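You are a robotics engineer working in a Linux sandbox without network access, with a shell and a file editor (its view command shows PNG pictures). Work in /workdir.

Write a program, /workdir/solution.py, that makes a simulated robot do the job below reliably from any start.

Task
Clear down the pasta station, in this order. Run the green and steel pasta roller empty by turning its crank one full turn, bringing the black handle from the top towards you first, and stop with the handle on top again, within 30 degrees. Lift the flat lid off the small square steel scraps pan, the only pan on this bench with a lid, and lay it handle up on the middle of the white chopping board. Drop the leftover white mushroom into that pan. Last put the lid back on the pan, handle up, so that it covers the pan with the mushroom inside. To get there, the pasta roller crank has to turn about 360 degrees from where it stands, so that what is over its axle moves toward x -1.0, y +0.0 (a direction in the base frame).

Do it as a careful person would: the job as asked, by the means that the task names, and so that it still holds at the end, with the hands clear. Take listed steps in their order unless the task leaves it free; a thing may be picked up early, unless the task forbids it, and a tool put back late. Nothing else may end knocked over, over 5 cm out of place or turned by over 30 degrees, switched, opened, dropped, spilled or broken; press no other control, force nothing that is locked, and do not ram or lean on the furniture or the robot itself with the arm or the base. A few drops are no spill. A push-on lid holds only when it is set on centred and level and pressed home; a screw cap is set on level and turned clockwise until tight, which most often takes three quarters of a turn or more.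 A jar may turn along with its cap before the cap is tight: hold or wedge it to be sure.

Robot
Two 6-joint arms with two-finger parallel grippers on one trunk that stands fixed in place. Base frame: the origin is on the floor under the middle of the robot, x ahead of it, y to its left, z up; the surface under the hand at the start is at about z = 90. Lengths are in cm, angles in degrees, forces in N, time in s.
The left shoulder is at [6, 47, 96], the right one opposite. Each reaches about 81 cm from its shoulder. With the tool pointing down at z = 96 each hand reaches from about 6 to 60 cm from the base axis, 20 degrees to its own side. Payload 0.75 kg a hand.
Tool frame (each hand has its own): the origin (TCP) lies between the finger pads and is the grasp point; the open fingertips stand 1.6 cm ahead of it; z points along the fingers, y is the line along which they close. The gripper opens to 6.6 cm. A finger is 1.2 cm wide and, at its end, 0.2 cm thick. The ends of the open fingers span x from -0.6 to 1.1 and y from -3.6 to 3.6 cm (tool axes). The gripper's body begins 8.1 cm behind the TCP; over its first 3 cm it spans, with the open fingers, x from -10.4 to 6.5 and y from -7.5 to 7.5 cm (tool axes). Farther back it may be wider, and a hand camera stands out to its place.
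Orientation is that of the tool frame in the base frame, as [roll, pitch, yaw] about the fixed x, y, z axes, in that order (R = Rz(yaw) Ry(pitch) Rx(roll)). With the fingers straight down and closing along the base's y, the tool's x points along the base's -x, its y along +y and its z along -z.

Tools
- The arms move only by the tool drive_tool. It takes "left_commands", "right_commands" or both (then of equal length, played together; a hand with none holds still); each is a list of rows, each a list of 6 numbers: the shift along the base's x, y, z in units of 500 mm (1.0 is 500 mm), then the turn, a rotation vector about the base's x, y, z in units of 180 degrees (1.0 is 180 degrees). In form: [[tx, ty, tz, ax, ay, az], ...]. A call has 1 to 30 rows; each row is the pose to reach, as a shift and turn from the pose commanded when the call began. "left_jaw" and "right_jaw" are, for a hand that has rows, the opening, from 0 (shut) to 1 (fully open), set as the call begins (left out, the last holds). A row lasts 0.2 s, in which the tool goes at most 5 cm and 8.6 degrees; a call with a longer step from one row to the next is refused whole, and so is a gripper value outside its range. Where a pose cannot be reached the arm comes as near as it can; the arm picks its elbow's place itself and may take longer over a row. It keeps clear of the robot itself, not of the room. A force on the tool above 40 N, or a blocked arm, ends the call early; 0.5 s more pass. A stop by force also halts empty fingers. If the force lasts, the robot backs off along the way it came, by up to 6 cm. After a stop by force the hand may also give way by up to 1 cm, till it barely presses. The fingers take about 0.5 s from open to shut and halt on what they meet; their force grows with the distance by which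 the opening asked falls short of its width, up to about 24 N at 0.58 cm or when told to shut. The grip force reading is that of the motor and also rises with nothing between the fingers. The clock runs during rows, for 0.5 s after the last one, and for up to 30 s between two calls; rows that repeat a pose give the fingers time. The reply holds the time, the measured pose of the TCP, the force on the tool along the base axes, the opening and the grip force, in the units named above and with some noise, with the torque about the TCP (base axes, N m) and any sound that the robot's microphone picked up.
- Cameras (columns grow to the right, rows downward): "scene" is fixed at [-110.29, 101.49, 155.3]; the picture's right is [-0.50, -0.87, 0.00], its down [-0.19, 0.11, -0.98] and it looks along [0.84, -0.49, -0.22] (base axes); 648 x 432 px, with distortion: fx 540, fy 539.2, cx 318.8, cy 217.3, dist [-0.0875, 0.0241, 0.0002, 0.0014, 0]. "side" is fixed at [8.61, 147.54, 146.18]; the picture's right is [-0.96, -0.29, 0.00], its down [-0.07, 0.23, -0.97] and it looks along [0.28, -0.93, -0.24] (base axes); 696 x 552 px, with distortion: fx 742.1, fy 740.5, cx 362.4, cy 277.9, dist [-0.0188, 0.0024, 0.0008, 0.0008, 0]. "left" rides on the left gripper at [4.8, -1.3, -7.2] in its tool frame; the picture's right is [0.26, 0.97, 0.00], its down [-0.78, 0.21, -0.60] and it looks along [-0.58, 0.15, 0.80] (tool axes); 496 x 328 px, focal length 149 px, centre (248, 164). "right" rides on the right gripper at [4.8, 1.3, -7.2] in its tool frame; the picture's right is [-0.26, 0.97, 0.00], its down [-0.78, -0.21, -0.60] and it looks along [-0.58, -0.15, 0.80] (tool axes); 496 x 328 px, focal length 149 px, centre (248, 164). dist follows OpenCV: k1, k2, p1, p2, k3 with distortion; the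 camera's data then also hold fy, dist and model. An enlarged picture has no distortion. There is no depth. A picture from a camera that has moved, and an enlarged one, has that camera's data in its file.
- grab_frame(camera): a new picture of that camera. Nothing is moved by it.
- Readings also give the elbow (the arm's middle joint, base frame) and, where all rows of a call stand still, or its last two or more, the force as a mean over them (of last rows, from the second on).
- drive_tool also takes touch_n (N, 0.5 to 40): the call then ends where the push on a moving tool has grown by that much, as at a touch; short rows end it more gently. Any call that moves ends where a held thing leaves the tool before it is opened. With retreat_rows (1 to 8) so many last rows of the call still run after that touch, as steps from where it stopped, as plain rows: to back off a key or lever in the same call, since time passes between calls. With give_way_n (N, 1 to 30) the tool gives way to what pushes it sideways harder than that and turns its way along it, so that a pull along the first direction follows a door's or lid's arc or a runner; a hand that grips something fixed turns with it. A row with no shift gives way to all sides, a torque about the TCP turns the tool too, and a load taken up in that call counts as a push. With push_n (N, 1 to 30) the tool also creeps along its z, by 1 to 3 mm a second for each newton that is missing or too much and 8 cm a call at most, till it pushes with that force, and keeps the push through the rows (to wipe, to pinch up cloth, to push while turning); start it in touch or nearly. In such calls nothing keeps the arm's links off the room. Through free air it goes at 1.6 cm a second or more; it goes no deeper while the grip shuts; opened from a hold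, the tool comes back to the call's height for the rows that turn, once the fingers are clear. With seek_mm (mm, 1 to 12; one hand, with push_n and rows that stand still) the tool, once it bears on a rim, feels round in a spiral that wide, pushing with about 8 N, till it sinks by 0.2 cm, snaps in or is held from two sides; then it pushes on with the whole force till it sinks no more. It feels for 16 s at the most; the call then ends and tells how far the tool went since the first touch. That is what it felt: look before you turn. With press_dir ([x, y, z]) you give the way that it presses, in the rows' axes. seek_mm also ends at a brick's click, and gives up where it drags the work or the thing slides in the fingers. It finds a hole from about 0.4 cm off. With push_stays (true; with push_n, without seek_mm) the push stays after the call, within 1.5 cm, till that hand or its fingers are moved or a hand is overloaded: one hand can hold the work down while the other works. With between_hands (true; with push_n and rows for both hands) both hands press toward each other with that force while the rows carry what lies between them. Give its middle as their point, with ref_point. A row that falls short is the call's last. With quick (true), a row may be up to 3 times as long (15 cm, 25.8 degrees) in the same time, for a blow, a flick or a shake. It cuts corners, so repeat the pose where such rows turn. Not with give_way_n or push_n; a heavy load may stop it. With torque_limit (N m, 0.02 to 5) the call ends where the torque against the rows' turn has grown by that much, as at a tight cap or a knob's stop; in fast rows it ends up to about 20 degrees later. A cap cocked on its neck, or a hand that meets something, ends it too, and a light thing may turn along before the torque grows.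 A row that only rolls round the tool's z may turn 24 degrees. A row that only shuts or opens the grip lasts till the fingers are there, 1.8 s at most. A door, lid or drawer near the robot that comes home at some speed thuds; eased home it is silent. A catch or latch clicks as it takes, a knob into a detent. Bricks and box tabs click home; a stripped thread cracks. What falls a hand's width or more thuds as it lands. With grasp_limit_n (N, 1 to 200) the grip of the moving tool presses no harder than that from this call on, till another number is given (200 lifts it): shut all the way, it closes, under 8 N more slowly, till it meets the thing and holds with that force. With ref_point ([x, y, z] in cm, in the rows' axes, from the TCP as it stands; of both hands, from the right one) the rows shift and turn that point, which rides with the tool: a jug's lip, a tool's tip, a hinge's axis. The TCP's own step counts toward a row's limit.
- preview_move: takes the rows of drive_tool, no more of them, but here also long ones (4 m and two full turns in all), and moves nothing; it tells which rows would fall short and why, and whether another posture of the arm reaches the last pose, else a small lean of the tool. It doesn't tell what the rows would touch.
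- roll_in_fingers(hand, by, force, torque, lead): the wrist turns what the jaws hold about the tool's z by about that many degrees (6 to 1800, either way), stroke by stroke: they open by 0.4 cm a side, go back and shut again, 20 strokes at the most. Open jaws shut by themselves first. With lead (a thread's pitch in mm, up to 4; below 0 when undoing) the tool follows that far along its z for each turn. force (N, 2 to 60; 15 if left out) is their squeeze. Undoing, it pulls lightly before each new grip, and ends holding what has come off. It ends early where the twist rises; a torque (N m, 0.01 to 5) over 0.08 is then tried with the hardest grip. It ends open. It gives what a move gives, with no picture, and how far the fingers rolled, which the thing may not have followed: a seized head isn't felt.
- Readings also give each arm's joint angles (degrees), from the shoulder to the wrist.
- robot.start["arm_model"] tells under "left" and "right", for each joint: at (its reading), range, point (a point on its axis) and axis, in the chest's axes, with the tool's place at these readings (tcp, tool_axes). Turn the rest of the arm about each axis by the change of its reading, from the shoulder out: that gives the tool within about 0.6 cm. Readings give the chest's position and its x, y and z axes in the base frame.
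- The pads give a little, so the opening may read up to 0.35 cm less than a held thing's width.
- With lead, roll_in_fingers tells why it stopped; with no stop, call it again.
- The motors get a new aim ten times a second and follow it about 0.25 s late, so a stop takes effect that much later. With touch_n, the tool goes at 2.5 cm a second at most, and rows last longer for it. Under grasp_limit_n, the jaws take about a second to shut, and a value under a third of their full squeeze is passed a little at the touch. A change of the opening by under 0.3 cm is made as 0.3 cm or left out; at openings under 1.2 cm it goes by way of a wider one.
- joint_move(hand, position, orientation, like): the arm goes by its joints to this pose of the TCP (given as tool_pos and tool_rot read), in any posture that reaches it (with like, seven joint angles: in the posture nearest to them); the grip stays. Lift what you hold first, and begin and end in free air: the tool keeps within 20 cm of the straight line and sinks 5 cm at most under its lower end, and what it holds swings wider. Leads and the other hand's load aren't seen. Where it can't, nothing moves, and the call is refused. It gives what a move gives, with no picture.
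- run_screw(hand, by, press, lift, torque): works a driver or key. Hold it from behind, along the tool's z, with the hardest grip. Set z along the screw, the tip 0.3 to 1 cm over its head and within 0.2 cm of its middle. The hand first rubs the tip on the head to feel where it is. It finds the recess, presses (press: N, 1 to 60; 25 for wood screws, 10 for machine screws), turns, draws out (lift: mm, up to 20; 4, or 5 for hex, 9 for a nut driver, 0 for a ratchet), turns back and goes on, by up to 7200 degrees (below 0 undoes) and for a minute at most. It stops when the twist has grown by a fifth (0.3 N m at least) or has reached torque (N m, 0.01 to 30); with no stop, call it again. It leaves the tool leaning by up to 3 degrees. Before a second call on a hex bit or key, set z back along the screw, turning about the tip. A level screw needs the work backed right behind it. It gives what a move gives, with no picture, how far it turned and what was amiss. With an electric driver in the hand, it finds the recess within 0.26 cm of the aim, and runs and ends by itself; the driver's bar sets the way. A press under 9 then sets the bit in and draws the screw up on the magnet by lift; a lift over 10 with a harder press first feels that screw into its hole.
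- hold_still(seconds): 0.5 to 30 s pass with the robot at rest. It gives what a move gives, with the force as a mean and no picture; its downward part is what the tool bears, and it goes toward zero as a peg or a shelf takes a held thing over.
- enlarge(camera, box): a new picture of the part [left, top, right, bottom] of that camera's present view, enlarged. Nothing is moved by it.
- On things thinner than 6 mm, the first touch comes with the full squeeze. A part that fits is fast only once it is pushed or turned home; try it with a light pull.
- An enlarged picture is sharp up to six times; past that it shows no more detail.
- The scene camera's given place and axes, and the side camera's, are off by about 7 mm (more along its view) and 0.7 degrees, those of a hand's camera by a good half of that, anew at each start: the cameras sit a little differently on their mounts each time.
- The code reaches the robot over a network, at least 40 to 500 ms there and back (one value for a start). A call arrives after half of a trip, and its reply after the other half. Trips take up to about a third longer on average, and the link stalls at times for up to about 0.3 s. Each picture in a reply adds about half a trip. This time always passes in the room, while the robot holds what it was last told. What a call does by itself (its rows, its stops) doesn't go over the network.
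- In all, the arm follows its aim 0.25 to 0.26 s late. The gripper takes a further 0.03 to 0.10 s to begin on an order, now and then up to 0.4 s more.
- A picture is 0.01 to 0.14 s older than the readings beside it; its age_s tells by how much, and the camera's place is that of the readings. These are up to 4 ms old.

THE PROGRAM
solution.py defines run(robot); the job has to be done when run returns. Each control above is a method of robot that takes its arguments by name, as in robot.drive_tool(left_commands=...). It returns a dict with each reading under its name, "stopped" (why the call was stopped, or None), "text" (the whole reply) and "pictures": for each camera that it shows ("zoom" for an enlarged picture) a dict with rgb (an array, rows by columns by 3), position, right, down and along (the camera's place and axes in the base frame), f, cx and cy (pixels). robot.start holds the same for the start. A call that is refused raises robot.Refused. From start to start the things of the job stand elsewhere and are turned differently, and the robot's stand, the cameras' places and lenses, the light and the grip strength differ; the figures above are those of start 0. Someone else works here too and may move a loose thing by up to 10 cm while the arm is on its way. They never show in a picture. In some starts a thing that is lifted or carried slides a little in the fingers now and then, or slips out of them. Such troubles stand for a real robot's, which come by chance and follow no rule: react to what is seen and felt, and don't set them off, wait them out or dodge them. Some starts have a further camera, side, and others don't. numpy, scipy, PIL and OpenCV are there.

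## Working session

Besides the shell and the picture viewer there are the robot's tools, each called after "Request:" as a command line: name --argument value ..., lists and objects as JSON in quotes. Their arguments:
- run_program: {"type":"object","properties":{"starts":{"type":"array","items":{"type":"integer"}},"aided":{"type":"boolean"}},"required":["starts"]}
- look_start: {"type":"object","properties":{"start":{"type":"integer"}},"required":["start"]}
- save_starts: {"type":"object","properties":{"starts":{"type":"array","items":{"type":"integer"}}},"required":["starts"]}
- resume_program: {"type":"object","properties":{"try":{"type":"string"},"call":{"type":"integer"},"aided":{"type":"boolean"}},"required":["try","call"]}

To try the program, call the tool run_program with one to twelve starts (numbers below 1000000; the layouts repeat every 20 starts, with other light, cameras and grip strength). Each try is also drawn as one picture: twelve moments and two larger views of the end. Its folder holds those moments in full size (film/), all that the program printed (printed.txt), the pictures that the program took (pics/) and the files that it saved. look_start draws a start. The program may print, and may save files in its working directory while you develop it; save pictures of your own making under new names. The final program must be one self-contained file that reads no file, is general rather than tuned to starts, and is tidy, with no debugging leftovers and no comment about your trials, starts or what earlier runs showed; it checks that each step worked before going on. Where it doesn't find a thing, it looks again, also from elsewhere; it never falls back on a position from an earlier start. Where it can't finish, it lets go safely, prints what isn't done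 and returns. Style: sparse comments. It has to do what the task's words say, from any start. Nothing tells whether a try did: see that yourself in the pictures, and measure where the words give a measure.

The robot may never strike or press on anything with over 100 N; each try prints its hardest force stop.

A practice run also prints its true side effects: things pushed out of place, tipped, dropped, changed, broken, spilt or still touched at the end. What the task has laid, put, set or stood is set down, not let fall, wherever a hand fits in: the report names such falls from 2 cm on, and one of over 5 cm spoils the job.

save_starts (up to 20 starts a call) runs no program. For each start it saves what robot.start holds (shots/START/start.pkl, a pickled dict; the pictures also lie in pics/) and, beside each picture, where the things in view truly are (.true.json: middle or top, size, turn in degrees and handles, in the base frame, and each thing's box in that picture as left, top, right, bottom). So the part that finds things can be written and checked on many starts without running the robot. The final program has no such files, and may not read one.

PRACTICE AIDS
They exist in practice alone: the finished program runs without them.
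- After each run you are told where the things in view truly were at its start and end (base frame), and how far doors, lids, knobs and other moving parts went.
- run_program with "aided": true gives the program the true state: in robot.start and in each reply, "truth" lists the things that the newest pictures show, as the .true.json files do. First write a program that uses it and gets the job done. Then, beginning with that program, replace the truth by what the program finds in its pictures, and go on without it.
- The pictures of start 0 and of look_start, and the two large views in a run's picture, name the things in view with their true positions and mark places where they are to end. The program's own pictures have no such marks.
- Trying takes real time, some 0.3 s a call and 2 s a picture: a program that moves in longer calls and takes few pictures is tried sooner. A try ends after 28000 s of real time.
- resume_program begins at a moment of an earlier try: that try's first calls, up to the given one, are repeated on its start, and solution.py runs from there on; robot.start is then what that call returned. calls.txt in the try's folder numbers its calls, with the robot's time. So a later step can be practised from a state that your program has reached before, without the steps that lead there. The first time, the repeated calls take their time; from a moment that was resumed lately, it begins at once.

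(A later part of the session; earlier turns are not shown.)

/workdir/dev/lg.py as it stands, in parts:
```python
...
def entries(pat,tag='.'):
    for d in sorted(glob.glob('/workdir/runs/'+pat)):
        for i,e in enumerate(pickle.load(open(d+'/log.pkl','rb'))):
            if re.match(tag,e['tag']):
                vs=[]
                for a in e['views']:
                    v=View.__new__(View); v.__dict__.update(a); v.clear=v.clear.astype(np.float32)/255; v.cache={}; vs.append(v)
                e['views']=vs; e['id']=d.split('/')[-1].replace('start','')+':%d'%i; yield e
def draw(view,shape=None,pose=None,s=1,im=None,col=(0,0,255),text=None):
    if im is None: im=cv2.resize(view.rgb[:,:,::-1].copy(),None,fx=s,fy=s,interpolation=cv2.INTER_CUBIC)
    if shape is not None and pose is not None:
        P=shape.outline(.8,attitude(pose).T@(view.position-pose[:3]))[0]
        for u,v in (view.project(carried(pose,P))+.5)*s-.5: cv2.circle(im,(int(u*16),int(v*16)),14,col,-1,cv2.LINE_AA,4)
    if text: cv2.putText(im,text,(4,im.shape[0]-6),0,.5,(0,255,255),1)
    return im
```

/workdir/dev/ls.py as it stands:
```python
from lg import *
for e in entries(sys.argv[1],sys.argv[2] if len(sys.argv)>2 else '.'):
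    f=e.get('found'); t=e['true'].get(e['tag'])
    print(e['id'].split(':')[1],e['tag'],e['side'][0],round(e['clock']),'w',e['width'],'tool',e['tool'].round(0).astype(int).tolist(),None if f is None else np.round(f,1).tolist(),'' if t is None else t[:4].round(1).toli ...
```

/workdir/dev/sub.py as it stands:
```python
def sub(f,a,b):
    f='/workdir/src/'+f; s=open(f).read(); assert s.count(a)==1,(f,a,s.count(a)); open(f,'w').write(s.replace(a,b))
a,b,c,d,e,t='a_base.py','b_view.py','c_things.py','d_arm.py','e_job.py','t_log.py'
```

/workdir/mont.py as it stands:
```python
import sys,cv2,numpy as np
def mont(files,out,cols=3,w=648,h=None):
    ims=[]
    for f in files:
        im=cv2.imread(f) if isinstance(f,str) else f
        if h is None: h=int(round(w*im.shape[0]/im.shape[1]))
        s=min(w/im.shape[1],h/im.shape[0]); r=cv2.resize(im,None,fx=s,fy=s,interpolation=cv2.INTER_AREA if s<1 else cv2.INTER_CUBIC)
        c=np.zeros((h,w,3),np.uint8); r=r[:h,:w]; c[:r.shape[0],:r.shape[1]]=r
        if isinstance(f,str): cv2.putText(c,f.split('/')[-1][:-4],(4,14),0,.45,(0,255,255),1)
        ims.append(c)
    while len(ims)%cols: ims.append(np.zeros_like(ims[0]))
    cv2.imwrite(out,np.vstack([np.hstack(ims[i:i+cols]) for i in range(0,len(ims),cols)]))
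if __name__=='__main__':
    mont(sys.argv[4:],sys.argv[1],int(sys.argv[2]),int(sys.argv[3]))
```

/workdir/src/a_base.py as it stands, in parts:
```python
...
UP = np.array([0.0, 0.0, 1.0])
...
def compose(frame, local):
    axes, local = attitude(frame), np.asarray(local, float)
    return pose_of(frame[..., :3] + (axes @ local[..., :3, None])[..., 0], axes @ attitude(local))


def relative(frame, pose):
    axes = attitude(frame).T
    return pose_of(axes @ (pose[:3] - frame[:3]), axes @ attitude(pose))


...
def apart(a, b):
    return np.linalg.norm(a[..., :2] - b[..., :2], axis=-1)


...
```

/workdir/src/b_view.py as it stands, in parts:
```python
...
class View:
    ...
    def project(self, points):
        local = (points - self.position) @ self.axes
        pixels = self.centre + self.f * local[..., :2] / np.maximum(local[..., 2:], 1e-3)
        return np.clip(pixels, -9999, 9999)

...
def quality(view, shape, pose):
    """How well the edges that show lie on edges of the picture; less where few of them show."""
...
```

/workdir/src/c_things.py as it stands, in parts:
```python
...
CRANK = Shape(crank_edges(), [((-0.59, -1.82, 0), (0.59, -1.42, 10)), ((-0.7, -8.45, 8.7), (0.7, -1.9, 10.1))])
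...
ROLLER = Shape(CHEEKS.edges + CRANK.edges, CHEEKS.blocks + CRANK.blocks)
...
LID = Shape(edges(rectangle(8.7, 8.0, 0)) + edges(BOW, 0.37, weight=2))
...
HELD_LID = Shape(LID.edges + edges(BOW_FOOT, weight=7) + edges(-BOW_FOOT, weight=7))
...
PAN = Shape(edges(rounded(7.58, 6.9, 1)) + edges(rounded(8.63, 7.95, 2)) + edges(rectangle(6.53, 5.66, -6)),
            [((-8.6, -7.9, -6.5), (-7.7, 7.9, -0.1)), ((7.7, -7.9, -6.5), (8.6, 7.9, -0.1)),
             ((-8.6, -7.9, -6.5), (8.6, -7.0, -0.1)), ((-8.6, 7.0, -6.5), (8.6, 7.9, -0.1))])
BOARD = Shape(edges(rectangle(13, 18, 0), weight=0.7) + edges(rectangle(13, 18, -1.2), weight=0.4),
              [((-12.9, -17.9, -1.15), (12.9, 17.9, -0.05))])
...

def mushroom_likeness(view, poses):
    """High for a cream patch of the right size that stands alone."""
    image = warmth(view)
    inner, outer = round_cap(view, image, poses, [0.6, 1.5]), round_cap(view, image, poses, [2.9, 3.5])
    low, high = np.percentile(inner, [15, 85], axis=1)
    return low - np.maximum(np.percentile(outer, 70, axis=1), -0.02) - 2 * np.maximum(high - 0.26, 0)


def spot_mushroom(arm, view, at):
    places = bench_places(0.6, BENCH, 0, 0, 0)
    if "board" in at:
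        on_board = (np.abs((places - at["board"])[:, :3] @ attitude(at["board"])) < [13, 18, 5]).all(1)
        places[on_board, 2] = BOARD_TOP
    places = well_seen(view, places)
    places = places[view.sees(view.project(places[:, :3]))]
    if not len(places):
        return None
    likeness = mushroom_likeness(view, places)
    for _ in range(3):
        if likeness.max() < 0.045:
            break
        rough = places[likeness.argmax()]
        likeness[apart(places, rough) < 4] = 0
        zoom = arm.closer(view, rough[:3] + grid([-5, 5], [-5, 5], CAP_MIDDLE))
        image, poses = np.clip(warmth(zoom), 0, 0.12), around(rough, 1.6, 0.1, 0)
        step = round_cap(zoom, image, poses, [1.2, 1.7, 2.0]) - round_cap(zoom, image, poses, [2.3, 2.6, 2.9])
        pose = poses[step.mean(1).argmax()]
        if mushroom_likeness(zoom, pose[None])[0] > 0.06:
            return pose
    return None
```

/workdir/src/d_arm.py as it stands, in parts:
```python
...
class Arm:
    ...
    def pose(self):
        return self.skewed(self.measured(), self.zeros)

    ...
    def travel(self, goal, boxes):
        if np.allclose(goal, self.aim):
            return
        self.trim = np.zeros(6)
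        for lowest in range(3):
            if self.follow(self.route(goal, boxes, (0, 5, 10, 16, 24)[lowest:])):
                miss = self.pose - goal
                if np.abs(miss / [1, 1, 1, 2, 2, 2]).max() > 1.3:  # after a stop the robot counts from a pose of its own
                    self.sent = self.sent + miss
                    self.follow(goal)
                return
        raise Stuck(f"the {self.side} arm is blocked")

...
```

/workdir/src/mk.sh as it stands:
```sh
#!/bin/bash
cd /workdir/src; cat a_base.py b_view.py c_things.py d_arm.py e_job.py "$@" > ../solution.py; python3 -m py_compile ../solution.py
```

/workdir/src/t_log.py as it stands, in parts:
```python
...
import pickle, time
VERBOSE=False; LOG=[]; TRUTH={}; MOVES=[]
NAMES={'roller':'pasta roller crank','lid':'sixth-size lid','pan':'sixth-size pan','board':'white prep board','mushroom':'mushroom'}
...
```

```bash
cd /workdir/dev && python - <<'E'
from sub import *
sub(c,'''def mushroom_likeness(view, poses):
    """High for a cream patch of the right size that stands alone."""
''','''def mushroom_likeness(view, poses, known):
    """High for a cream patch of the right size that stands alone, the more so where it is expected."""
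''')
sub(c,'''    return low - np.maximum(np.percentile(outer, 70, axis=1), -0.02) - 2 * np.maximum(high - 0.26, 0)
''','''    likeness = low - np.maximum(np.percentile(outer, 70, axis=1), -0.02) - 2 * np.maximum(high - 0.26, 0)
    return likeness if known is None else likeness + 0.012 * (apart(poses, known) < 5)
''')
sub(c,'mushroom_likeness(view, places)\n','mushroom_likeness(view, places, at.get("mushroom"))\n')
sub(c,'mushroom_likeness(zoom, pose[None])[0]','mushroom_likeness(zoom, pose[None], at.get("mushroom"))[0]')
sub(d,'''                if np.abs(miss / [1, 1, 1, 2, 2, 2]).max() > 1.3:  # after a stop the robot counts from a pose of its own
''','''                if np.abs(miss / [0.8, 0.8, 0.8, 2, 2, 2]).max() > 1:  # a stop shifts the robot's commanded pose
''')
sub(t,"VERBOSE=False;","np.set_printoptions(suppress=True); VERBOSE=False;")
E
cd .. && bash src/mk.sh t_log.py && python -c "import solution"
```

```text
(no output)
```

Request:
run_program --starts '[37,38,39,40,43,44,45,53,56,52]'

```text
start 37: the program ran to its end; ended at 347 s after 202 calls; force stops 0; side effects: none; picture: runs/024_start37/film.png
truly, at the start (base frame, cm): pasta roller crank middle [58.5, 41.9, 108.9], turned to 0.0 degrees (shut 0.0, open 360.0); sixth-size lid middle [48.0, 14.0, 98.1], turned 0.0 degrees; white prep board middle [46.0, -15.0, 90.6], turned 90.0 degrees; mushroom middle [30.7, 29.6, 91.5], turned -117.0 degrees; sixth-size pan middle [48.0, 14.0, 93.2], turned 0.0 degrees; pizza base middle [44.0, -45.0, 90.3], turned 0.0 degrees; ramekin of garlic oil middle [37.0, -63.0, 92.0], turned 0.0 degrees; measuring jug middle [43.0, -75.0, 97.2], turned 90.0 degrees; front pasta roll middle [54.3, 57.0, 101.5], turned to 0.0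 degrees (shut 0.0, open 360.0); washed lettuce heart middle [67.3, -50.1, 92.4], turned 15.0 degrees; third-size pan middle [67.0, -50.0, 93.2], turned 90.0 degrees; washed lettuce heart middle [67.2, -41.0, 92.4], turned 30.0 degrees
truly, at the end (base frame, cm): pasta roller crank middle [58.5, 41.9, 108.9], turned to 359.9 degrees (shut 0.0, open 360.0); sixth-size lid middle [47.8, 13.8, 98.1], turned 1.0 degrees; white prep board middle [46.0, -15.0, 90.6], turned 90.0 degrees; mushroom middle [48.1, 14.2, 91.9], turned -118.0 degrees; sixth-size pan middle [48.0, 14.0, 93.2], turned 0.0 degrees; pizza base middle [44.0, -45.0, 90.3], turned 0.0 degrees; front pasta roll middle [54.3, 57.0, 101.5], turned to -359.9 degrees (shut 0.0, open 360.0)
truly, parts that move: pasta roller crank turns from 0 (shut) to 360 (open) degrees: 0 at the start, 0 to 359.9 on the way, 359.9 at the end; front pasta roll turns from 0 (shut) to 360 (open) degrees: 0 at the start, -359.9 to 0 on the way, -359.9 at the end; back pasta roll turns from 0 (shut) to 360 (open) degrees: 0 at the start, 0 to 359.9 on the way, 359.9 at the end; stand mixer speed dial turns from 0 (shut) to 120 (open) degrees: 0 at the start, 0 to 0 on the way, 0 at the end; stand mixer head turns from 0 (shut) to 50 (open) degrees: 0 at the start, 0 to 0 on the way, 0 at the end; stand mixer beater turns from 0 (shut) to 180 (open) degrees: 0 at the start, 0 to 0 on the way, 0 at the end
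  2 mushroom l not seen
  3 mushroom l not seen
  10 lid l not seen

start 38: the program ran to its end; ended at 407 s after 231 calls; force stops 2, the hardest at 40 N; side effects: none; picture: runs/024_start38/film.png
truly, at the start (base frame, cm): pasta roller crank middle [63.5, 41.9, 108.9], turned to 0.0 degrees (shut 0.0, open 360.0); sixth-size lid middle [53.0, 14.0, 98.1], turned 0.0 degrees; white prep board middle [51.0, -15.0, 90.6], turned 90.0 degrees; mushroom middle [44.7, 39.7, 91.5], turned 83.0 degrees; sixth-size pan middle [53.0, 14.0, 93.2], turned 0.0 degrees; ramekin of garlic oil middle [42.0, -63.0, 92.0], turned 0.0 degrees; pizza base middle [49.0, -45.0, 90.3], turned 0.0 degrees; measuring jug middle [48.0, -75.0, 97.2], turned 90.0 degrees
truly, at the end (base frame, cm): pasta roller crank middle [63.3, 41.9, 108.9], turned to 361.5 degrees (shut 0.0, open 360.0); sixth-size lid middle [52.6, 14.1, 98.1], turned 1.0 degrees; white prep board middle [51.0, -15.0, 90.6], turned 90.0 degrees; mushroom middle [55.2, 14.2, 91.9], turned 81.0 degrees; sixth-size pan middle [53.0, 14.0, 93.2], turned 0.0 degrees; pizza base middle [49.0, -45.0, 90.3], turned 0.0 degrees
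truly, parts that move: pasta roller crank turns from 0 (shut) to 360 (open) degrees: 0 at the start, -2 to 361.5 on the way, 361.5 at the end; stand mixer speed dial turns from 0 (shut) to 120 (open) degrees: 0 at the start, 0 to 0 on the way, 0 at the end; front pasta roll turns from 0 (shut) to 360 (open) degrees: 0 at the start, -361.5 to 2 on the way, -361.5 at the end; back pasta roll turns from 0 (shut) to 360 (open) degrees: 0 at the start, -2 to 361.5 on the way, 361.5 at the end; stand mixer head turns from 0 (shut) to 50 (open) degrees: 0 at the start, 0 to 0 on the way, 0 at the end; stand mixer beater turns from 0 (shut) to 180 (open) degrees: 0 at the start, 0 to 0 on the way, 0 at the end
  STOP 100.4 stopped in row 9 (left hand): the force on the tool passed its limit at 40 N (the readings are from after the stop); the commanded pose is now the mea
  STOP 110.0 stopped in row 6 (left hand): the force on the tool passed its limit at 40 N (the readings are from after the stop); the commanded pose is now the mea
  STOP 352.5 stopped in row 12 (left hand): the held thing left the tool; the commanded pose is now the measured one
  26 lid l now [ 49.4  -2.3  93.9 -38.4  14.9  -0.3] 2
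  28 lid l now [ 49.7  -2.3  94.  -38.3  14.8  -0. ] 2
  29 lid l now [ 49.6  -2.5  94.2 -38.7  14.7  -0.2] 2

start 39: the program ran to its end; ended at 391 s after 196 calls; force stops 0; side effects: none; picture: runs/024_start39/film.png
truly, at the start (base frame, cm): pasta roller crank middle [58.5, 41.9, 108.9], turned to 0.0 degrees (shut 0.0, open 360.0); sixth-size lid middle [48.0, 14.0, 98.1], turned 0.0 degrees; white prep board middle [46.0, -15.0, 90.6], turned 90.0 degrees; mushroom middle [41.5, 40.7, 91.5], turned 76.0 degrees; sixth-size pan middle [48.0, 14.0, 93.2], turned 0.0 degrees; pizza base middle [44.0, -45.0, 90.3], turned 0.0 degrees; ramekin of garlic oil middle [37.0, -63.0, 92.0], turned 0.0 degrees; measuring jug middle [43.0, -75.0, 97.2], turned 90.0 degrees; front pasta roll middle [54.3, 57.0, 101.5], turned to 0.0 degrees (shut 0.0, open 360.0); washed lettuce heart middle [67.3, -50.1, 92.4], turned 15.0 degrees; third-size pan middle [67.0, -50.0, 93.2], turned 90.0 degrees; washed lettuce heart middle [67.2, -41.0, 92.4], turned 30.0 degrees; back pasta roll middle [58.5, 57.0, 101.5], turned to 0.0 degrees (shut 0.0, open 360.0)
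truly, at the end (base frame, cm): pasta roller crank middle [58.4, 41.9, 108.9], turned to 360.9 degrees (shut 0.0, open 360.0); sixth-size lid middle [47.6, 13.7, 98.1], turned 0.0 degrees; white prep board middle [46.0, -15.0, 90.6], turned 90.0 degrees; mushroom middle [49.0, 13.8, 91.9], turned 76.0 degrees; sixth-size pan middle [48.0, 14.0, 93.2], turned 0.0 degrees; pizza base middle [44.0, -45.0, 90.3], turned 0.0 degrees
truly, parts that move: pasta roller crank turns from 0 (shut) to 360 (open) degrees: 0 at the start, 0 to 360.9 on the way, 360.9 at the end; front pasta roll turns from 0 (shut) to 360 (open) degrees: 0 at the start, -360.9 to 0 on the way, -360.9 at the end; back pasta roll turns from 0 (shut) to 360 (open) degrees: 0 at the start, 0 to 360.9 on the way, 360.9 at the end; stand mixer speed dial turns from 0 (shut) to 120 (open) degrees: 0 at the start, 0 to 0 on the way, 0 at the end; stand mixer head turns from 0 (shut) to 50 (open) degrees: 0 at the start, 0 to 0 on the way, 0 at the end; stand mixer beater turns from 0 (shut) to 180 (open) degrees: 0 at the start, 0 to 0 on the way, 0 at the end

start 40: the program ran to its end; ended at 348 s after 192 calls; force stops 0; side effects: none; picture: runs/024_start40/film.png
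truly, at the start (base frame, cm): pasta roller crank middle [58.5, 36.9, 108.9], turned to 0.0 degrees (shut 0.0, open 360.0); sixth-size lid middle [48.0, 9.0, 98.1], turned 0.0 degrees; white prep board middle [46.0, -20.0, 90.6], turned 90.0 degrees; mushroom middle [50.7, 24.7, 91.5], turned 58.0 degrees; sixth-size pan middle [48.0, 9.0, 93.2], turned 0.0 degrees; pizza base middle [44.0, -50.0, 90.3], turned 0.0 degrees; ramekin of garlic oil middle [37.0, -68.0, 92.0], turned 0.0 degrees; measuring jug middle [43.0, -80.0, 97.2], turned 90.0 degrees; washed lettuce heart middle [67.2, -46.0, 92.4], turned 30.0 degrees; front pasta roll middle [54.3, 52.0, 101.5], turned to 0.0 degrees (shut 0.0, open 360.0); washed lettuce heart middle [67.3, -55.1, 92.4], turned 15.0 degrees; third-size pan middle [67.0, -55.0, 93.2], turned 90.0 degrees
truly, at the end (base frame, cm): pasta roller crank middle [58.5, 36.9, 108.9], turned to 359.8 degrees (shut 0.0, open 360.0); sixth-size lid middle [48.0, 9.0, 98.1], turned 1.0 degrees; white prep board middle [46.0, -20.0, 90.6], turned 90.0 degrees; mushroom middle [49.4, 8.5, 91.9], turned 54.0 degrees; sixth-size pan middle [48.0, 9.0, 93.2], turned 0.0 degrees; front pasta roll middle [54.3, 52.0, 101.5], turned to -359.8 degrees (shut 0.0, open 360.0); pizza base middle [44.0, -50.0, 90.3], turned 0.0 degrees
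truly, parts that move: pasta roller crank turns from 0 (shut) to 360 (open) degrees: 0 at the start, 0 to 359.8 on the way, 359.8 at the end; front pasta roll turns from 0 (shut) to 360 (open) degrees: 0 at the start, -359.8 to 0 on the way, -359.8 at the end; stand mixer speed dial turns from 0 (shut) to 120 (open) degrees: 0 at the start, 0 to 0 on the way, 0 at the end; back pasta roll turns from 0 (shut) to 360 (open) degrees: 0 at the start, 0 to 359.8 on the way, 359.8 at the end; stand mixer head turns from 0 (shut) to 50 (open) degrees: 0 at the start, 0 to 0 on the way, 0 at the end; stand mixer beater turns from 0 (shut) to 180 (open) degrees: 0 at the start, 0 to 0 on the way, 0 at the end

start 43: the program ran to its end; ended at 380 s after 193 calls; force stops 0; side effects: none; picture: runs/024_start43/film.png
truly, at the start (base frame, cm): pasta roller crank middle [58.5, 36.9, 108.9], turned to 0.0 degrees (shut 0.0, open 360.0); sixth-size lid middle [48.0, 9.0, 98.1], turned 0.0 degrees; white prep board middle [46.0, -20.0, 90.6], turned 90.0 degrees; mushroom middle [32.4, 21.0, 91.5], turned 85.0 degrees; sixth-size pan middle [48.0, 9.0, 93.2], turned 0.0 degrees; pizza base middle [44.0, -50.0, 90.3], turned 0.0 degrees; ramekin of garlic oil middle [37.0, -68.0, 92.0], turned 0.0 degrees; measuring jug middle [43.0, -80.0, 97.2], turned 90.0 degrees; front pasta roll middle [54.3, 52.0, 101.5], turned to 0.0 degrees (shut 0.0, open 360.0); washed lettuce heart middle [67.2, -46.0, 92.4], turned 30.0 degrees; washed lettuce heart middle [67.3, -55.1, 92.4], turned 15.0 degrees; third-size pan middle [67.0, -55.0, 93.2], turned 90.0 degrees
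truly, at the end (base frame, cm): pasta roller crank middle [58.2, 36.9, 108.9], turned to 362.1 degrees (shut 0.0, open 360.0); sixth-size lid middle [47.8, 9.0, 98.1], turned 1.0 degrees; white prep board middle [46.0, -20.0, 90.6], turned 90.0 degrees; mushroom middle [49.0, 7.4, 91.9], turned 70.0 degrees; sixth-size pan middle [48.0, 9.0, 93.2], turned 0.0 degrees; front pasta roll middle [54.3, 52.0, 101.5], turned to -362.1 degrees (shut 0.0, open 360.0); pizza base middle [44.0, -50.0, 90.3], turned 0.0 degrees
truly, parts that move: pasta roller crank turns from 0 (shut) to 360 (open) degrees: 0 at the start, -0.9 to 362.1 on the way, 362.1 at the end; front pasta roll turns from 0 (shut) to 360 (open) degrees: 0 at the start, -362.1 to 0.9 on the way, -362.1 at the end; stand mixer speed dial turns from 0 (shut) to 120 (open) degrees: 0 at the start, 0 to 0 on the way, 0 at the end; back pasta roll turns from 0 (shut) to 360 (open) degrees: 0 at the start, -0.9 to 362.1 on the way, 362.1 at the end; stand mixer head turns from 0 (shut) to 50 (open) degrees: 0 at the start, 0 to 0 on the way, 0 at the end; stand mixer beater turns from 0 (shut) to 180 (open) degrees: 0 at the start, 0 to 0 on the way, 0 at the end

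start 44: the program ran to its end; ended at 413 s after 227 calls; force stops 2, the hardest at 40 N; side effects: none; picture: runs/024_start44/film.png
truly, at the start (base frame, cm): pasta roller crank middle [68.5, 46.9, 108.9], turned to 0.0 degrees (shut 0.0, open 360.0); sixth-size lid middle [58.0, 19.0, 98.1], turned 0.0 degrees; white prep board middle [56.0, -10.0, 90.6], turned 90.0 degrees; mushroom middle [55.2, 41.4, 91.5], turned 96.0 degrees; sixth-size pan middle [58.0, 19.0, 93.2], turned 0.0 degrees; ramekin of garlic oil middle [47.0, -58.0, 92.0], turned 0.0 degrees; pizza base middle [54.0, -40.0, 90.3], turned 0.0 degrees; measuring jug middle [53.0, -70.0, 97.2], turned 90.0 degrees
truly, at the end (base frame, cm): pasta roller crank middle [68.1, 46.9, 108.9], turned to 362.8 degrees (shut 0.0, open 360.0); sixth-size lid middle [57.7, 19.3, 98.1], turned 1.0 degrees; white prep board middle [56.0, -10.0, 90.6], turned 90.0 degrees; mushroom middle [60.7, 18.9, 91.9], turned 81.0 degrees; sixth-size pan middle [58.0, 19.0, 93.2], turned 0.0 degrees
truly, parts that move: pasta roller crank turns from 0 (shut) to 360 (open) degrees: 0 at the start, -0.1 to 362.8 on the way, 362.8 at the end; front pasta roll turns from 0 (shut) to 360 (open) degrees: 0 at the start, -362.8 to 0.1 on the way, -362.8 at the end; back pasta roll turns from 0 (shut) to 360 (open) degrees: 0 at the start, -0.1 to 362.8 on the way, 362.8 at the end; stand mixer speed dial turns from 0 (shut) to 120 (open) degrees: 0 at the start, 0 to 0 on the way, 0 at the end; stand mixer head turns from 0 (shut) to 50 (open) degrees: 0 at the start, 0 to 0 on the way, 0 at the end; stand mixer beater turns from 0 (shut) to 180 (open) degrees: 0 at the start, 0 to 0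 on the way, 0 at the end
  0 roller l not seen
  STOP 143.8 stopped in row 8 (left hand): the force on the tool passed its limit at 40 N (the readings are from after the stop); the commanded pose is now the mea
  STOP 155.9 stopped in row 8 (left hand): the force on the tool passed its limit at 40 N (the readings are from after the stop); the commanded pose is now the mea

start 45: the program ran to its end; ended at 427 s after 227 calls; force stops 1, the hardest at 40 N; side effects: none; picture: runs/024_start45/film.png
truly, at the start (base frame, cm): pasta roller crank middle [58.5, 36.9, 108.9], turned to 0.0 degrees (shut 0.0, open 360.0); sixth-size lid middle [48.0, 9.0, 98.1], turned 0.0 degrees; white prep board middle [46.0, -20.0, 90.6], turned 90.0 degrees; mushroom middle [47.0, 38.2, 91.5], turned 107.0 degrees; sixth-size pan middle [48.0, 9.0, 93.2], turned 0.0 degrees; pizza base middle [44.0, -50.0, 90.3], turned 0.0 degrees; ramekin of garlic oil middle [37.0, -68.0, 92.0], turned 0.0 degrees; measuring jug middle [43.0, -80.0, 97.2], turned 90.0 degrees; front pasta roll middle [54.3, 52.0, 101.5], turned to 0.0 degrees (shut 0.0, open 360.0); washed lettuce heart middle [67.2, -46.0, 92.4], turned 30.0 degrees; washed lettuce heart middle [67.3, -55.1, 92.4], turned 15.0 degrees; third-size pan middle [67.0, -55.0, 93.2], turned 90.0 degrees
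truly, at the end (base frame, cm): pasta roller crank middle [58.6, 36.9, 108.9], turned to 359.5 degrees (shut 0.0, open 360.0); sixth-size lid middle [47.8, 8.9, 98.1], turned -180.0 degrees; white prep board middle [46.0, -20.0, 90.6], turned 90.0 degrees; mushroom middle [51.3, 8.7, 91.9], turned 103.0 degrees; sixth-size pan middle [48.0, 9.0, 93.2], turned 0.0 degrees; front pasta roll middle [54.3, 52.0, 101.5], turned to -359.5 degrees (shut 0.0, open 360.0); pizza base middle [44.0, -50.0, 90.3], turned 0.0 degrees
truly, parts that move: pasta roller crank turns from 0 (shut) to 360 (open) degrees: 0 at the start, -0.5 to 359.5 on the way, 359.5 at the end; front pasta roll turns from 0 (shut) to 360 (open) degrees: 0 at the start, -359.5 to 0.5 on the way, -359.5 at the end; back pasta roll turns from 0 (shut) to 360 (open) degrees: 0 at the start, -0.5 to 359.5 on the way, 359.5 at the end; stand mixer speed dial turns from 0 (shut) to 120 (open) degrees: 0 at the start, 0 to 0 on the way, 0 at the end; stand mixer head turns from 0 (shut) to 50 (open) degrees: 0 at the start, 0 to 0 on the way, 0 at the end; stand mixer beater turns from 0 (shut) to 180 (open) degrees: 0 at the start, 0 to 0 on the way, 0 at the end; bakery bench fourth drawer slides from 0 (shut) to 361 (open) mm: 0 at the start, 0 to 0 on the way, 0 at the end
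  STOP 277.4 stopped in row 2 (left hand): the force on the tool passed its limit at 40 N (the readings are from after the stop); the commanded pose is now the mea
  STOP 293.0 stopped in row 5 (left hand): the held thing left the tool; the commanded pose is now the measured one
  miss left 302.3 [ 0.2 -0.1  1.3  0.4 -1.3  0.5]
  19 mushroom l now [51.   8.4 90.   0.   0.   0. ] 2
  21 lid r not seen
  22 lid r now [ 47.3 -11.3  91.   -0.5  -0.   -0. ] 2

start 53: the program ran to its end; ended at 477 s after 257 calls; force stops 0; side effects: topping pan was pushed out of place; picture: runs/024_start53/film.png
truly, at the start (base frame, cm): pasta roller crank middle [58.5, 46.9, 108.9], turned to 0.0 degrees (shut 0.0, open 360.0); sixth-size lid middle [48.0, 19.0, 98.1], turned 0.0 degrees; white prep board middle [46.0, -10.0, 90.6], turned 90.0 degrees; mushroom middle [41.5, 36.7, 91.5], turned -103.0 degrees; sixth-size pan middle [48.0, 19.0, 93.2], turned 0.0 degrees; ramekin of garlic oil middle [37.0, -58.0, 92.0], turned 0.0 degrees; pizza base middle [44.0, -40.0, 90.3], turned 0.0 degrees; measuring jug middle [43.0, -70.0, 97.2], turned 90.0 degrees; washed lettuce heart middle [67.3, -45.1, 92.4], turned 15.0 degrees; third-size pan middle [67.0, -45.0, 93.2], turned 90.0 degrees; washed lettuce heart middle [66.9, -54.1, 92.4], turned 0.0 degrees
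truly, at the end (base frame, cm): pasta roller crank middle [58.4, 46.9, 108.9], turned to 360.5 degrees (shut 0.0, open 360.0); sixth-size lid middle [48.2, 31.1, 98.1], turned -42.0 degrees; white prep board middle [46.0, -10.0, 90.6], turned 90.0 degrees; sixth-size pan middle [48.5, 30.9, 93.2], turned -43.0 degrees; pizza base middle [44.0, -40.0, 90.3], turned 0.0 degrees
truly, parts that move: pasta roller crank turns from 0 (shut) to 360 (open) degrees: 0 at the start, 0 to 360.5 on the way, 360.5 at the end; stand mixer speed dial turns from 0 (shut) to 120 (open) degrees: 0 at the start, 0 to 0 on the way, 0 at the end; front pasta roll turns from 0 (shut) to 360 (open) degrees: 0 at the start, -360.5 to 0 on the way, -360.5 at the end; back pasta roll turns from 0 (shut) to 360 (open) degrees: 0 at the start, 0 to 360.5 on the way, 360.5 at the end; stand mixer head turns from 0 (shut) to 50 (open) degrees: 0 at the start, 0 to 0 on the way, 0 at the end; stand mixer beater turns from 0 (shut) to 180 (open) degrees: 0 at the start, 0 to 0 on the way, 0 at the end; bakery bench fourth drawer slides from 0 (shut) to 361 (open) mm: 0 at the start, 0 to 0 on the way, 0 at the end
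  26 held 0.53 [-0.1 -0.   0.  -0.  -4.3 19.4]
  27 lid l now [ 45.3  17.1  94.7  -4.1  16.6 -16.8] 2
  28 pan l not seen
  29 lid l now [ 45.6  16.9  95.1  -4.8  16.5 -16.4] 2
  30 lid l now [ 45.8  17.1  95.2  -4.5  16.  -16.1] 2
  32 lid l now [ 45.7  17.3  94.6  -1.1  16.6 -16.2] 2
  33 pan l not seen
  34 lid l now [ 46.1  17.1  95.2  -1.1  17.  -16.3] 2
  35 lid l now [ 46.1  17.2  95.2  -1.3  16.4 -15.9] 2
  STOP 420.1 stopped in row 6 (left hand): the held thing left the tool; the commanded pose is now the measured one
  36 lid l now [45.6 15.  93.8 -0.1 26.4  0.5] 2
  37 pan l now [ 48.3  30.9  96.5 -42.7   0.   -0. ] 2
  38 lid l now [45.8 15.1 94.3  0.1 28.3  0.3] 2
  39 lid l now [45.7 15.  94.3 -0.1 28.2  0.3] 2

start 56: the program ran to its end; ended at 521 s after 238 calls; force stops 0; side effects: none; picture: runs/024_start56/film.png
truly, at the start (base frame, cm): pasta roller crank middle [58.5, 36.9, 108.9], turned to 0.0 degrees (shut 0.0, open 360.0); sixth-size lid middle [48.0, 9.0, 98.1], turned 0.0 degrees; white prep board middle [46.0, -20.0, 90.6], turned 90.0 degrees; mushroom middle [35.5, 29.4, 91.5], turned -173.0 degrees; sixth-size pan middle [48.0, 9.0, 93.2], turned 0.0 degrees; pizza base middle [44.0, -50.0, 90.3], turned 0.0 degrees; ramekin of garlic oil middle [37.0, -68.0, 92.0], turned 0.0 degrees; measuring jug middle [43.0, -80.0, 97.2], turned 90.0 degrees; front pasta roll middle [54.3, 52.0, 101.5], turned to 0.0 degrees (shut 0.0, open 360.0); washed lettuce heart middle [67.2, -46.0, 92.4], turned 30.0 degrees; washed lettuce heart middle [67.3, -55.1, 92.4], turned 15.0 degrees; third-size pan middle [67.0, -55.0, 93.2], turned 90.0 degrees
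truly, at the end (base frame, cm): pasta roller crank middle [58.4, 36.9, 108.9], turned to 360.5 degrees (shut 0.0, open 360.0); sixth-size lid middle [47.8, 9.4, 98.1], turned 1.0 degrees; white prep board middle [46.0, -20.0, 90.6], turned 90.0 degrees; mushroom middle [48.7, 8.7, 91.9], turned -168.0 degrees; sixth-size pan middle [48.0, 9.0, 93.2], turned 0.0 degrees; front pasta roll middle [54.3, 52.0, 101.5], turned to -360.5 degrees (shut 0.0, open 360.0); pizza base middle [44.0, -50.0, 90.3], turned 0.0 degrees
truly, parts that move: pasta roller crank turns from 0 (shut) to 360 (open) degrees: 0 at the start, -1 to 360.5 on the way, 360.5 at the end; front pasta roll turns from 0 (shut) to 360 (open) degrees: 0 at the start, -360.5 to 1 on the way, -360.5 at the end; stand mixer speed dial turns from 0 (shut) to 120 (open) degrees: 0 at the start, 0 to 0 on the way, 0 at the end; back pasta roll turns from 0 (shut) to 360 (open) degrees: 0 at the start, -1 to 360.5 on the way, 360.5 at the end; stand mixer head turns from 0 (shut) to 50 (open) degrees: 0 at the start, 0 to 0 on the way, 0 at the end; stand mixer beater turns from 0 (shut) to 180 (open) degrees: 0 at the start, 0 to 0 on the way, 0 at the end
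  16 mushroom l now [32.4 25.1 90.   0.   0.   0. ] 2
  20 mushroom l not seen
  21 mushroom l now [33.3 24.2 90.   0.   0.   0. ] 2

start 52: the program ran to its end; ended at 190 s after 108 calls; force stops 0; side effects: none; picture: runs/024_start52/film.png
truly, at the start (base frame, cm): pasta roller crank middle [63.5, 41.9, 108.9], turned to 0.0 degrees (shut 0.0, open 360.0); sixth-size lid middle [53.0, 14.0, 98.1], turned 0.0 degrees; white prep board middle [51.0, -15.0, 90.6], turned 90.0 degrees; mushroom middle [39.6, 18.9, 91.5], turned -127.0 degrees; sixth-size pan middle [53.0, 14.0, 93.2], turned 0.0 degrees; ramekin of garlic oil middle [42.0, -63.0, 92.0], turned 0.0 degrees; pizza base middle [49.0, -45.0, 90.3], turned 0.0 degrees; measuring jug middle [48.0, -75.0, 97.2], turned 90.0 degrees
truly, at the end (base frame, cm): pasta roller crank middle [56.1, 41.9, 101.6], turned to 89.0 degrees (shut 0.0, open 360.0); sixth-size lid middle [53.0, 14.0, 98.1], turned 0.0 degrees; white prep board middle [51.0, -15.0, 90.6], turned 90.0 degrees; mushroom middle [39.6, 18.9, 91.5], turned -127.0 degrees; sixth-size pan middle [53.0, 14.0, 93.2], turned 0.0 degrees; pizza base middle [49.0, -45.0, 90.3], turned 0.0 degrees
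truly, parts that move: pasta roller crank turns from 0 (shut) to 360 (open) degrees: 0 at the start, -15.3 to 89 on the way, 89 at the end; front pasta roll turns from 0 (shut) to 360 (open) degrees: 0 at the start, -89 to 15.3 on the way, -89 at the end; back pasta roll turns from 0 (shut) to 360 (open) degrees: 0 at the start, -15.3 to 89 on the way, 89 at the end; stand mixer speed dial turns from 0 (shut) to 120 (open) degrees: 0 at the start, 0 to 0 on the way, 0 at the end; stand mixer head turns from 0 (shut) to 50 (open) degrees: 0 at the start, 0 to 0 on the way, 0 at the end; stand mixer beater turns from 0 (shut) to 180 (open) degrees: 0 at the start, 0 to 0 on the way, 0 at the end
  1 lid l not seen
  2 lid l not seen
  6 roller l not seen
  7 roller l now [ 64.   46.2 101.4   0.3   0.   -0. ] 2
  grip failed left 1.3 1.18 97.0
  crank 85 80.48424192768954
  grip failed left 1.3 1.09 111.8
  crank 80 63.98424192768954
  grip failed left 1.3 1.26 125.9
  crank 64 60.98424192768954
  grip failed left 1.3 1.26 139.9
  crank 61 56.48424192768954
  crank 56 39.98424192768954
  grip failed left 1.3 0.0 172.3
  crank 40 None
  crank 40 None
  crank 40 None
Not done: turn the crank; lay the lid on the board; put the mushroom in the pan; cover the pan (the crank's handle is nowhere to be seen).
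```

```bash
cd /workdir/dev && python ls.py 024_start52; cat > t13.py <<'E'
from lg import *
SH={'lid':LID,'pan':PAN,'board':BOARD,'roller':ROLLER}
ims=[]
for spec in sys.argv[1:]:
    run,ids=spec.split(':'); E=list(entries(run))
    for i in ids.split(','):
        k=-1 if i.endswith('z') else 0; e=E[int(i.rstrip('z'))]; v=e['views'][k]; f=e.get('found'); sh=SH.get(e['tag'])
        if e['tag']=='crank': sh=ROLLER if f is None else CRANK; f=compose(e['at']['roller'],[0,0,0,0,0,-(f or 0)])
        if e['tag']=='held': sh=HELD_LID; f=compose(e['tool'],relative(f,np.zeros(6)))
        q=quality(v,sh,f) if sh and f is not None else 0
        im=draw(v,sh,f,s=1,text='%s %s %s q%.2f'%(e['id'],e['tag'],e['side'],q))
        if e['tag']=='mushroom' and f is not None: cv2.circle(im,tuple(v.project(f[:3]+UP*1.25).astype(int).tolist()),14,(0,0,255),1)
        ims.append(im)
mont(ims,'/workdir/my/a.png',4,490)
E
python t13.py 024_start52:0z,1,2,3,6,7,8z,9z,10,11,12,13,14,15,16,17
```

```text
0 roller l 8 w 6.59 tool [22, 34, 122, -9, -7, -33] [75.8, 50.9, 101.8, 12.4, 0.0, 0.0] 
1 lid l 8 w 6.59 tool [22, 34, 122, -9, -7, -33] None 
2 lid l 14 w 6.59 tool [26, 41, 124, 2, 6, -54] None 
3 lid l 21 w 6.59 tool [26, 25, 120, -19, -6, -17] [53.6, 14.4, 96.1, 0.3, 0.0, 0.0] 
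4 mushroom l 25 w 6.59 tool [22, 34, 122, -8, -5, -35] [39.6, 19.6, 90.0, 0.0, 0.0, 0.0] 
5 board r 4 w 6.59 tool [24, -27, 122, 23, 13, -34] [51.1, -14.7, 91.2, -0.1, -0.0, 0.0] 
6 roller l 36 w 6.59 tool [65, 38, 115, -87, 23, -74] None 
7 roller l 45 w 6.59 tool [22, 34, 122, -8, -5, -34] [64.0, 46.2, 101.4, 0.3, 0.0, -0.0] 
8 roller l 54 w 6.59 tool [54, 34, 118, -90, 20, -55] [66.1, 46.1, 101.1, -0.6, 0.0, -0.0] 
9 roller l 58 w 6.59 tool [61, 37, 114, -90, 19, -55] [66.1, 46.0, 100.9, 3.8, 0.0, 0.0] 
10 crank l 104 w 6.57 tool [52, 34, 111, -87, 22, -29] 80.5 
11 crank l 118 w 6.59 tool [52, 34, 112, -87, 21, -29] 64.0 
12 crank l 133 w 6.57 tool [53, 36, 115, -87, 13, -30] 61.0 
13 crank l 147 w 6.55 tool [53, 36, 115, -87, 13, -30] 56.5 
14 crank l 165 w 6.59 tool [53, 34, 115, -87, 22, -34] 40.0 
15 crank l 179 w 6.55 tool [54, 36, 117, -88, 14, -40] None 
16 crank l 181 w 6.55 tool [57, 37, 113, -87, 14, -39] None 
17 crank l 184 w 6.55 tool [54, 36, 122, -88, 14, -40] None 
```

View /workdir/my/a.png

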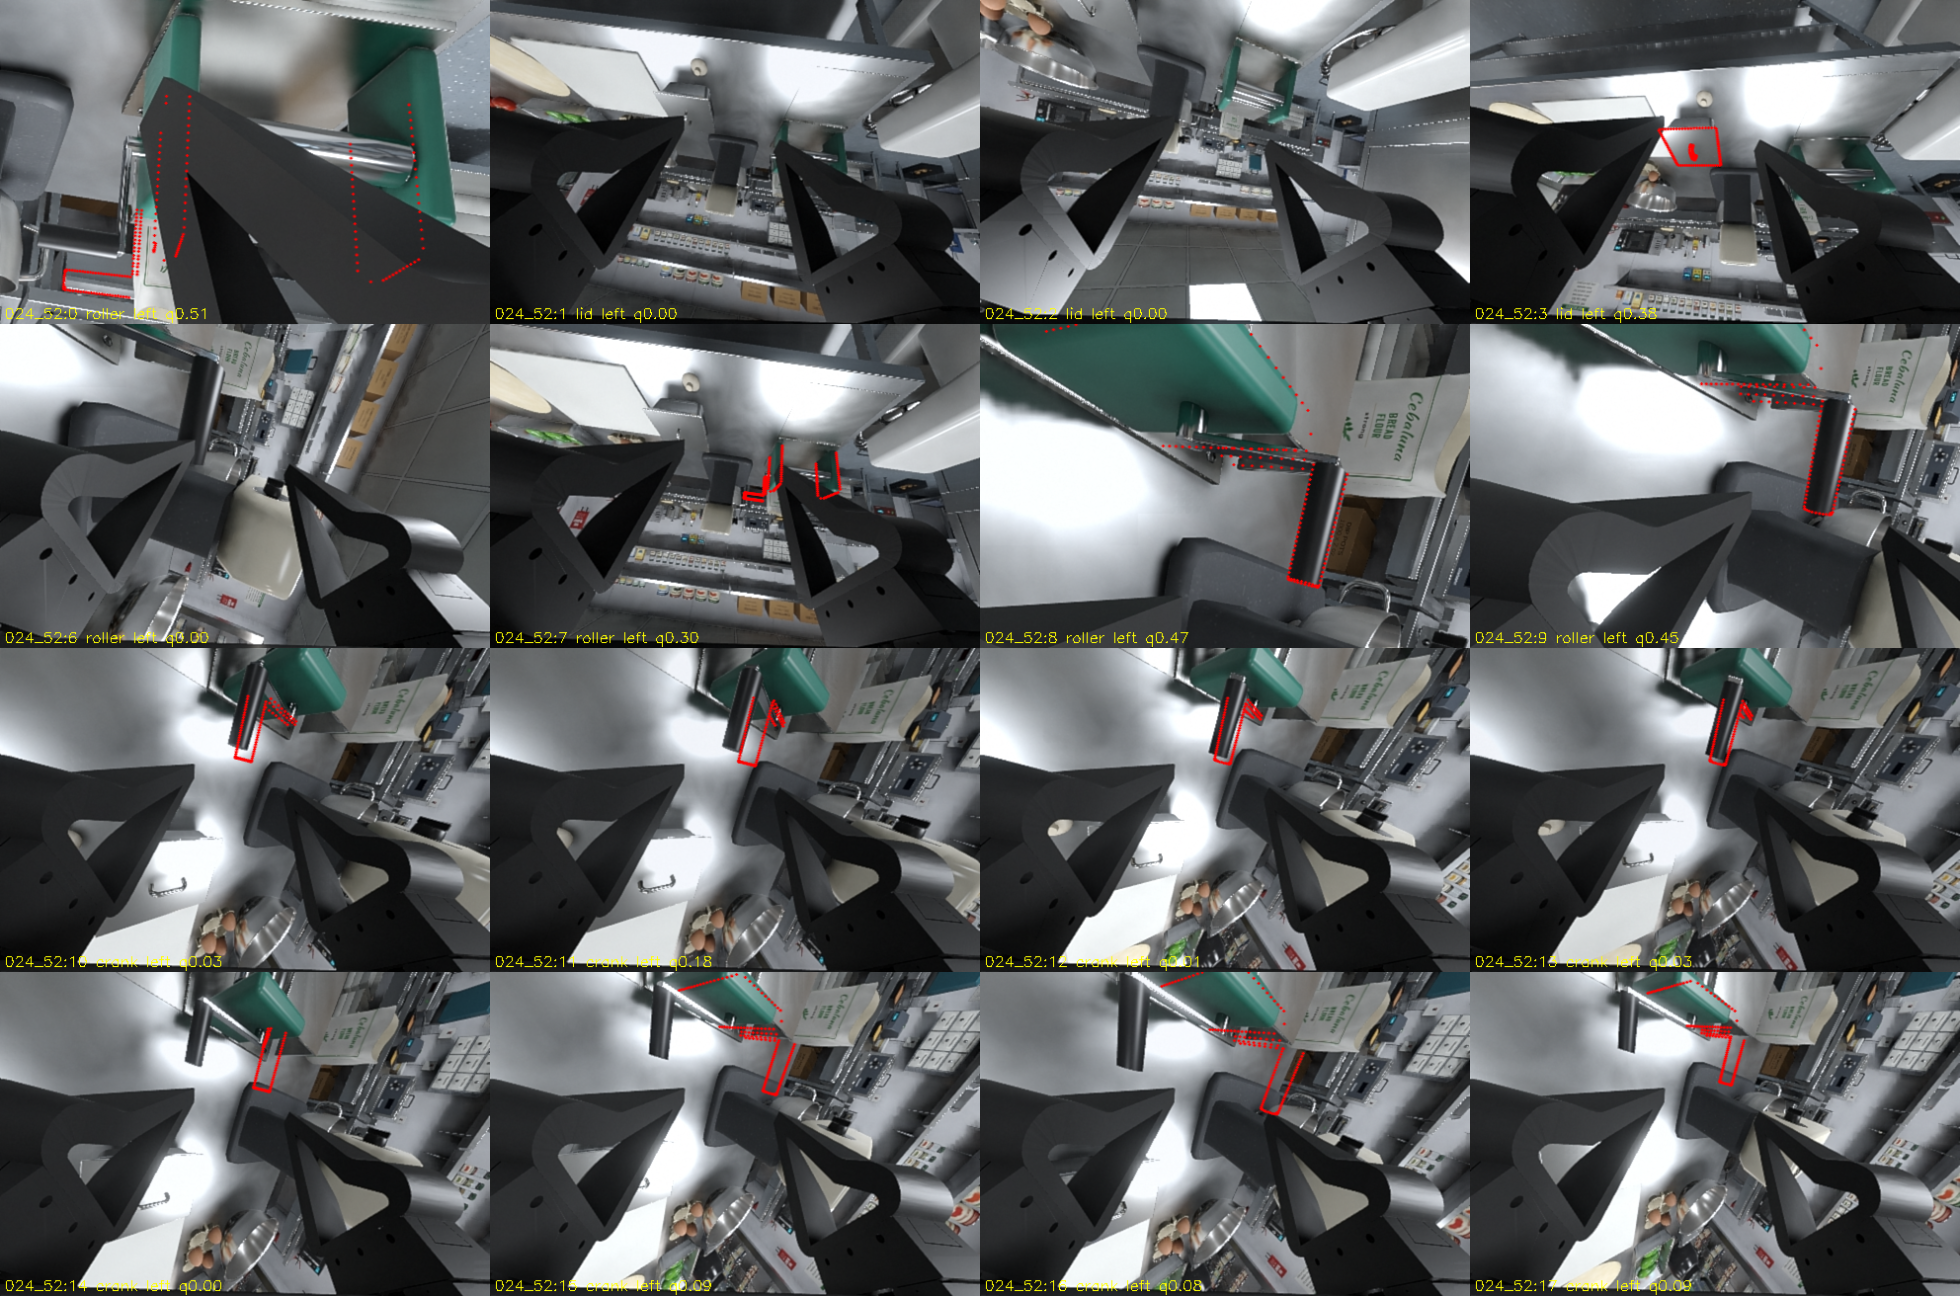

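```bash
cd /workdir/dev && python ls.py 024_start53 | tail -19;  python t13.py 024_start53:25,26,27,27z,28,29,30,31,32,33,35,36,37,39,40,41
```

```text
23 pan l 310 w 6.57 tool [44, 22, 112, -33, -9, -12] [47.9, 19.2, 96.5, 0.3, 0.0, 0.0] 
24 lid l 317 w 6.57 tool [38, 4, 103, -70, -42, -23] [42.5, -5.7, 91.4, -75.0, 0.0, -0.0] 
25 lid l 322 w 6.57 tool [41, -2, 97, -71, -42, -23] [42.4, -5.4, 91.5, -75.3, 0.0, -0.0] 
26 held l 339 w 0.53 tool [48, 19, 101, -7, 7, -46] [-0.3, -0.1, 2.5, -4.5, 4.7, -26.6] 
27 lid l 351 w 6.61 tool [44, 22, 112, -33, -8, -12] [45.3, 17.1, 94.7, -4.1, 16.6, -16.8] 
28 pan l 356 w 6.61 tool [44, 22, 112, -33, -8, -13] None 
29 lid l 364 w 6.61 tool [33, 16, 103, -8, 2, -62] [45.6, 16.9, 95.1, -4.8, 16.5, -16.4] 
30 lid l 369 w 6.61 tool [40, 16, 100, -8, 1, -62] [45.8, 17.1, 95.2, -4.5, 16.0, -16.1] 
31 held l 380 w 0.68 tool [48, 19, 104, 7, -7, -46] [-0.4, 0.0, 2.5, 9.1, -7.8, -46.5] 
32 lid l 394 w 6.57 tool [45, 22, 112, -33, -9, -12] [45.7, 17.3, 94.6, -1.1, 16.6, -16.2] 
33 pan l 398 w 6.57 tool [45, 22, 112, -33, -8, -12] None 
34 lid l 406 w 6.57 tool [33, 16, 103, -6, 4, -62] [46.1, 17.1, 95.2, -1.1, 17.0, -16.3] 
35 lid l 411 w 6.57 tool [41, 16, 100, -6, 4, -62] [46.1, 17.2, 95.2, -1.3, 16.4, -15.9] 
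36 lid l 429 w 6.61 tool [42, 20, 112, -36, -10, -12] [45.6, 15.0, 93.8, -0.1, 26.4, 0.5] 
37 pan l 434 w 6.61 tool [45, 21, 113, -32, -9, -12] [48.3, 30.9, 96.5, -42.7, 0.0, -0.0] 
38 lid l 441 w 6.61 tool [36, 10, 105, -20, 17, -49] [45.8, 15.1, 94.3, 0.1, 28.3, 0.3] 
39 lid l 446 w 6.61 tool [42, 12, 100, -21, 19, -49] [45.7, 15.0, 94.3, -0.1, 28.2, 0.3] 
40 held l 460 w 0.68 tool [48, 31, 103, -32, -30, -37] [-0.2, 0.1, 3.0, 3.4, -2.6, -43.3] 
41 lid l 471 w 6.61 tool [45, 32, 113, -20, -6, -14] [48.3, 31.1, 96.3, -42.8, -0.0, -0.0] 
```

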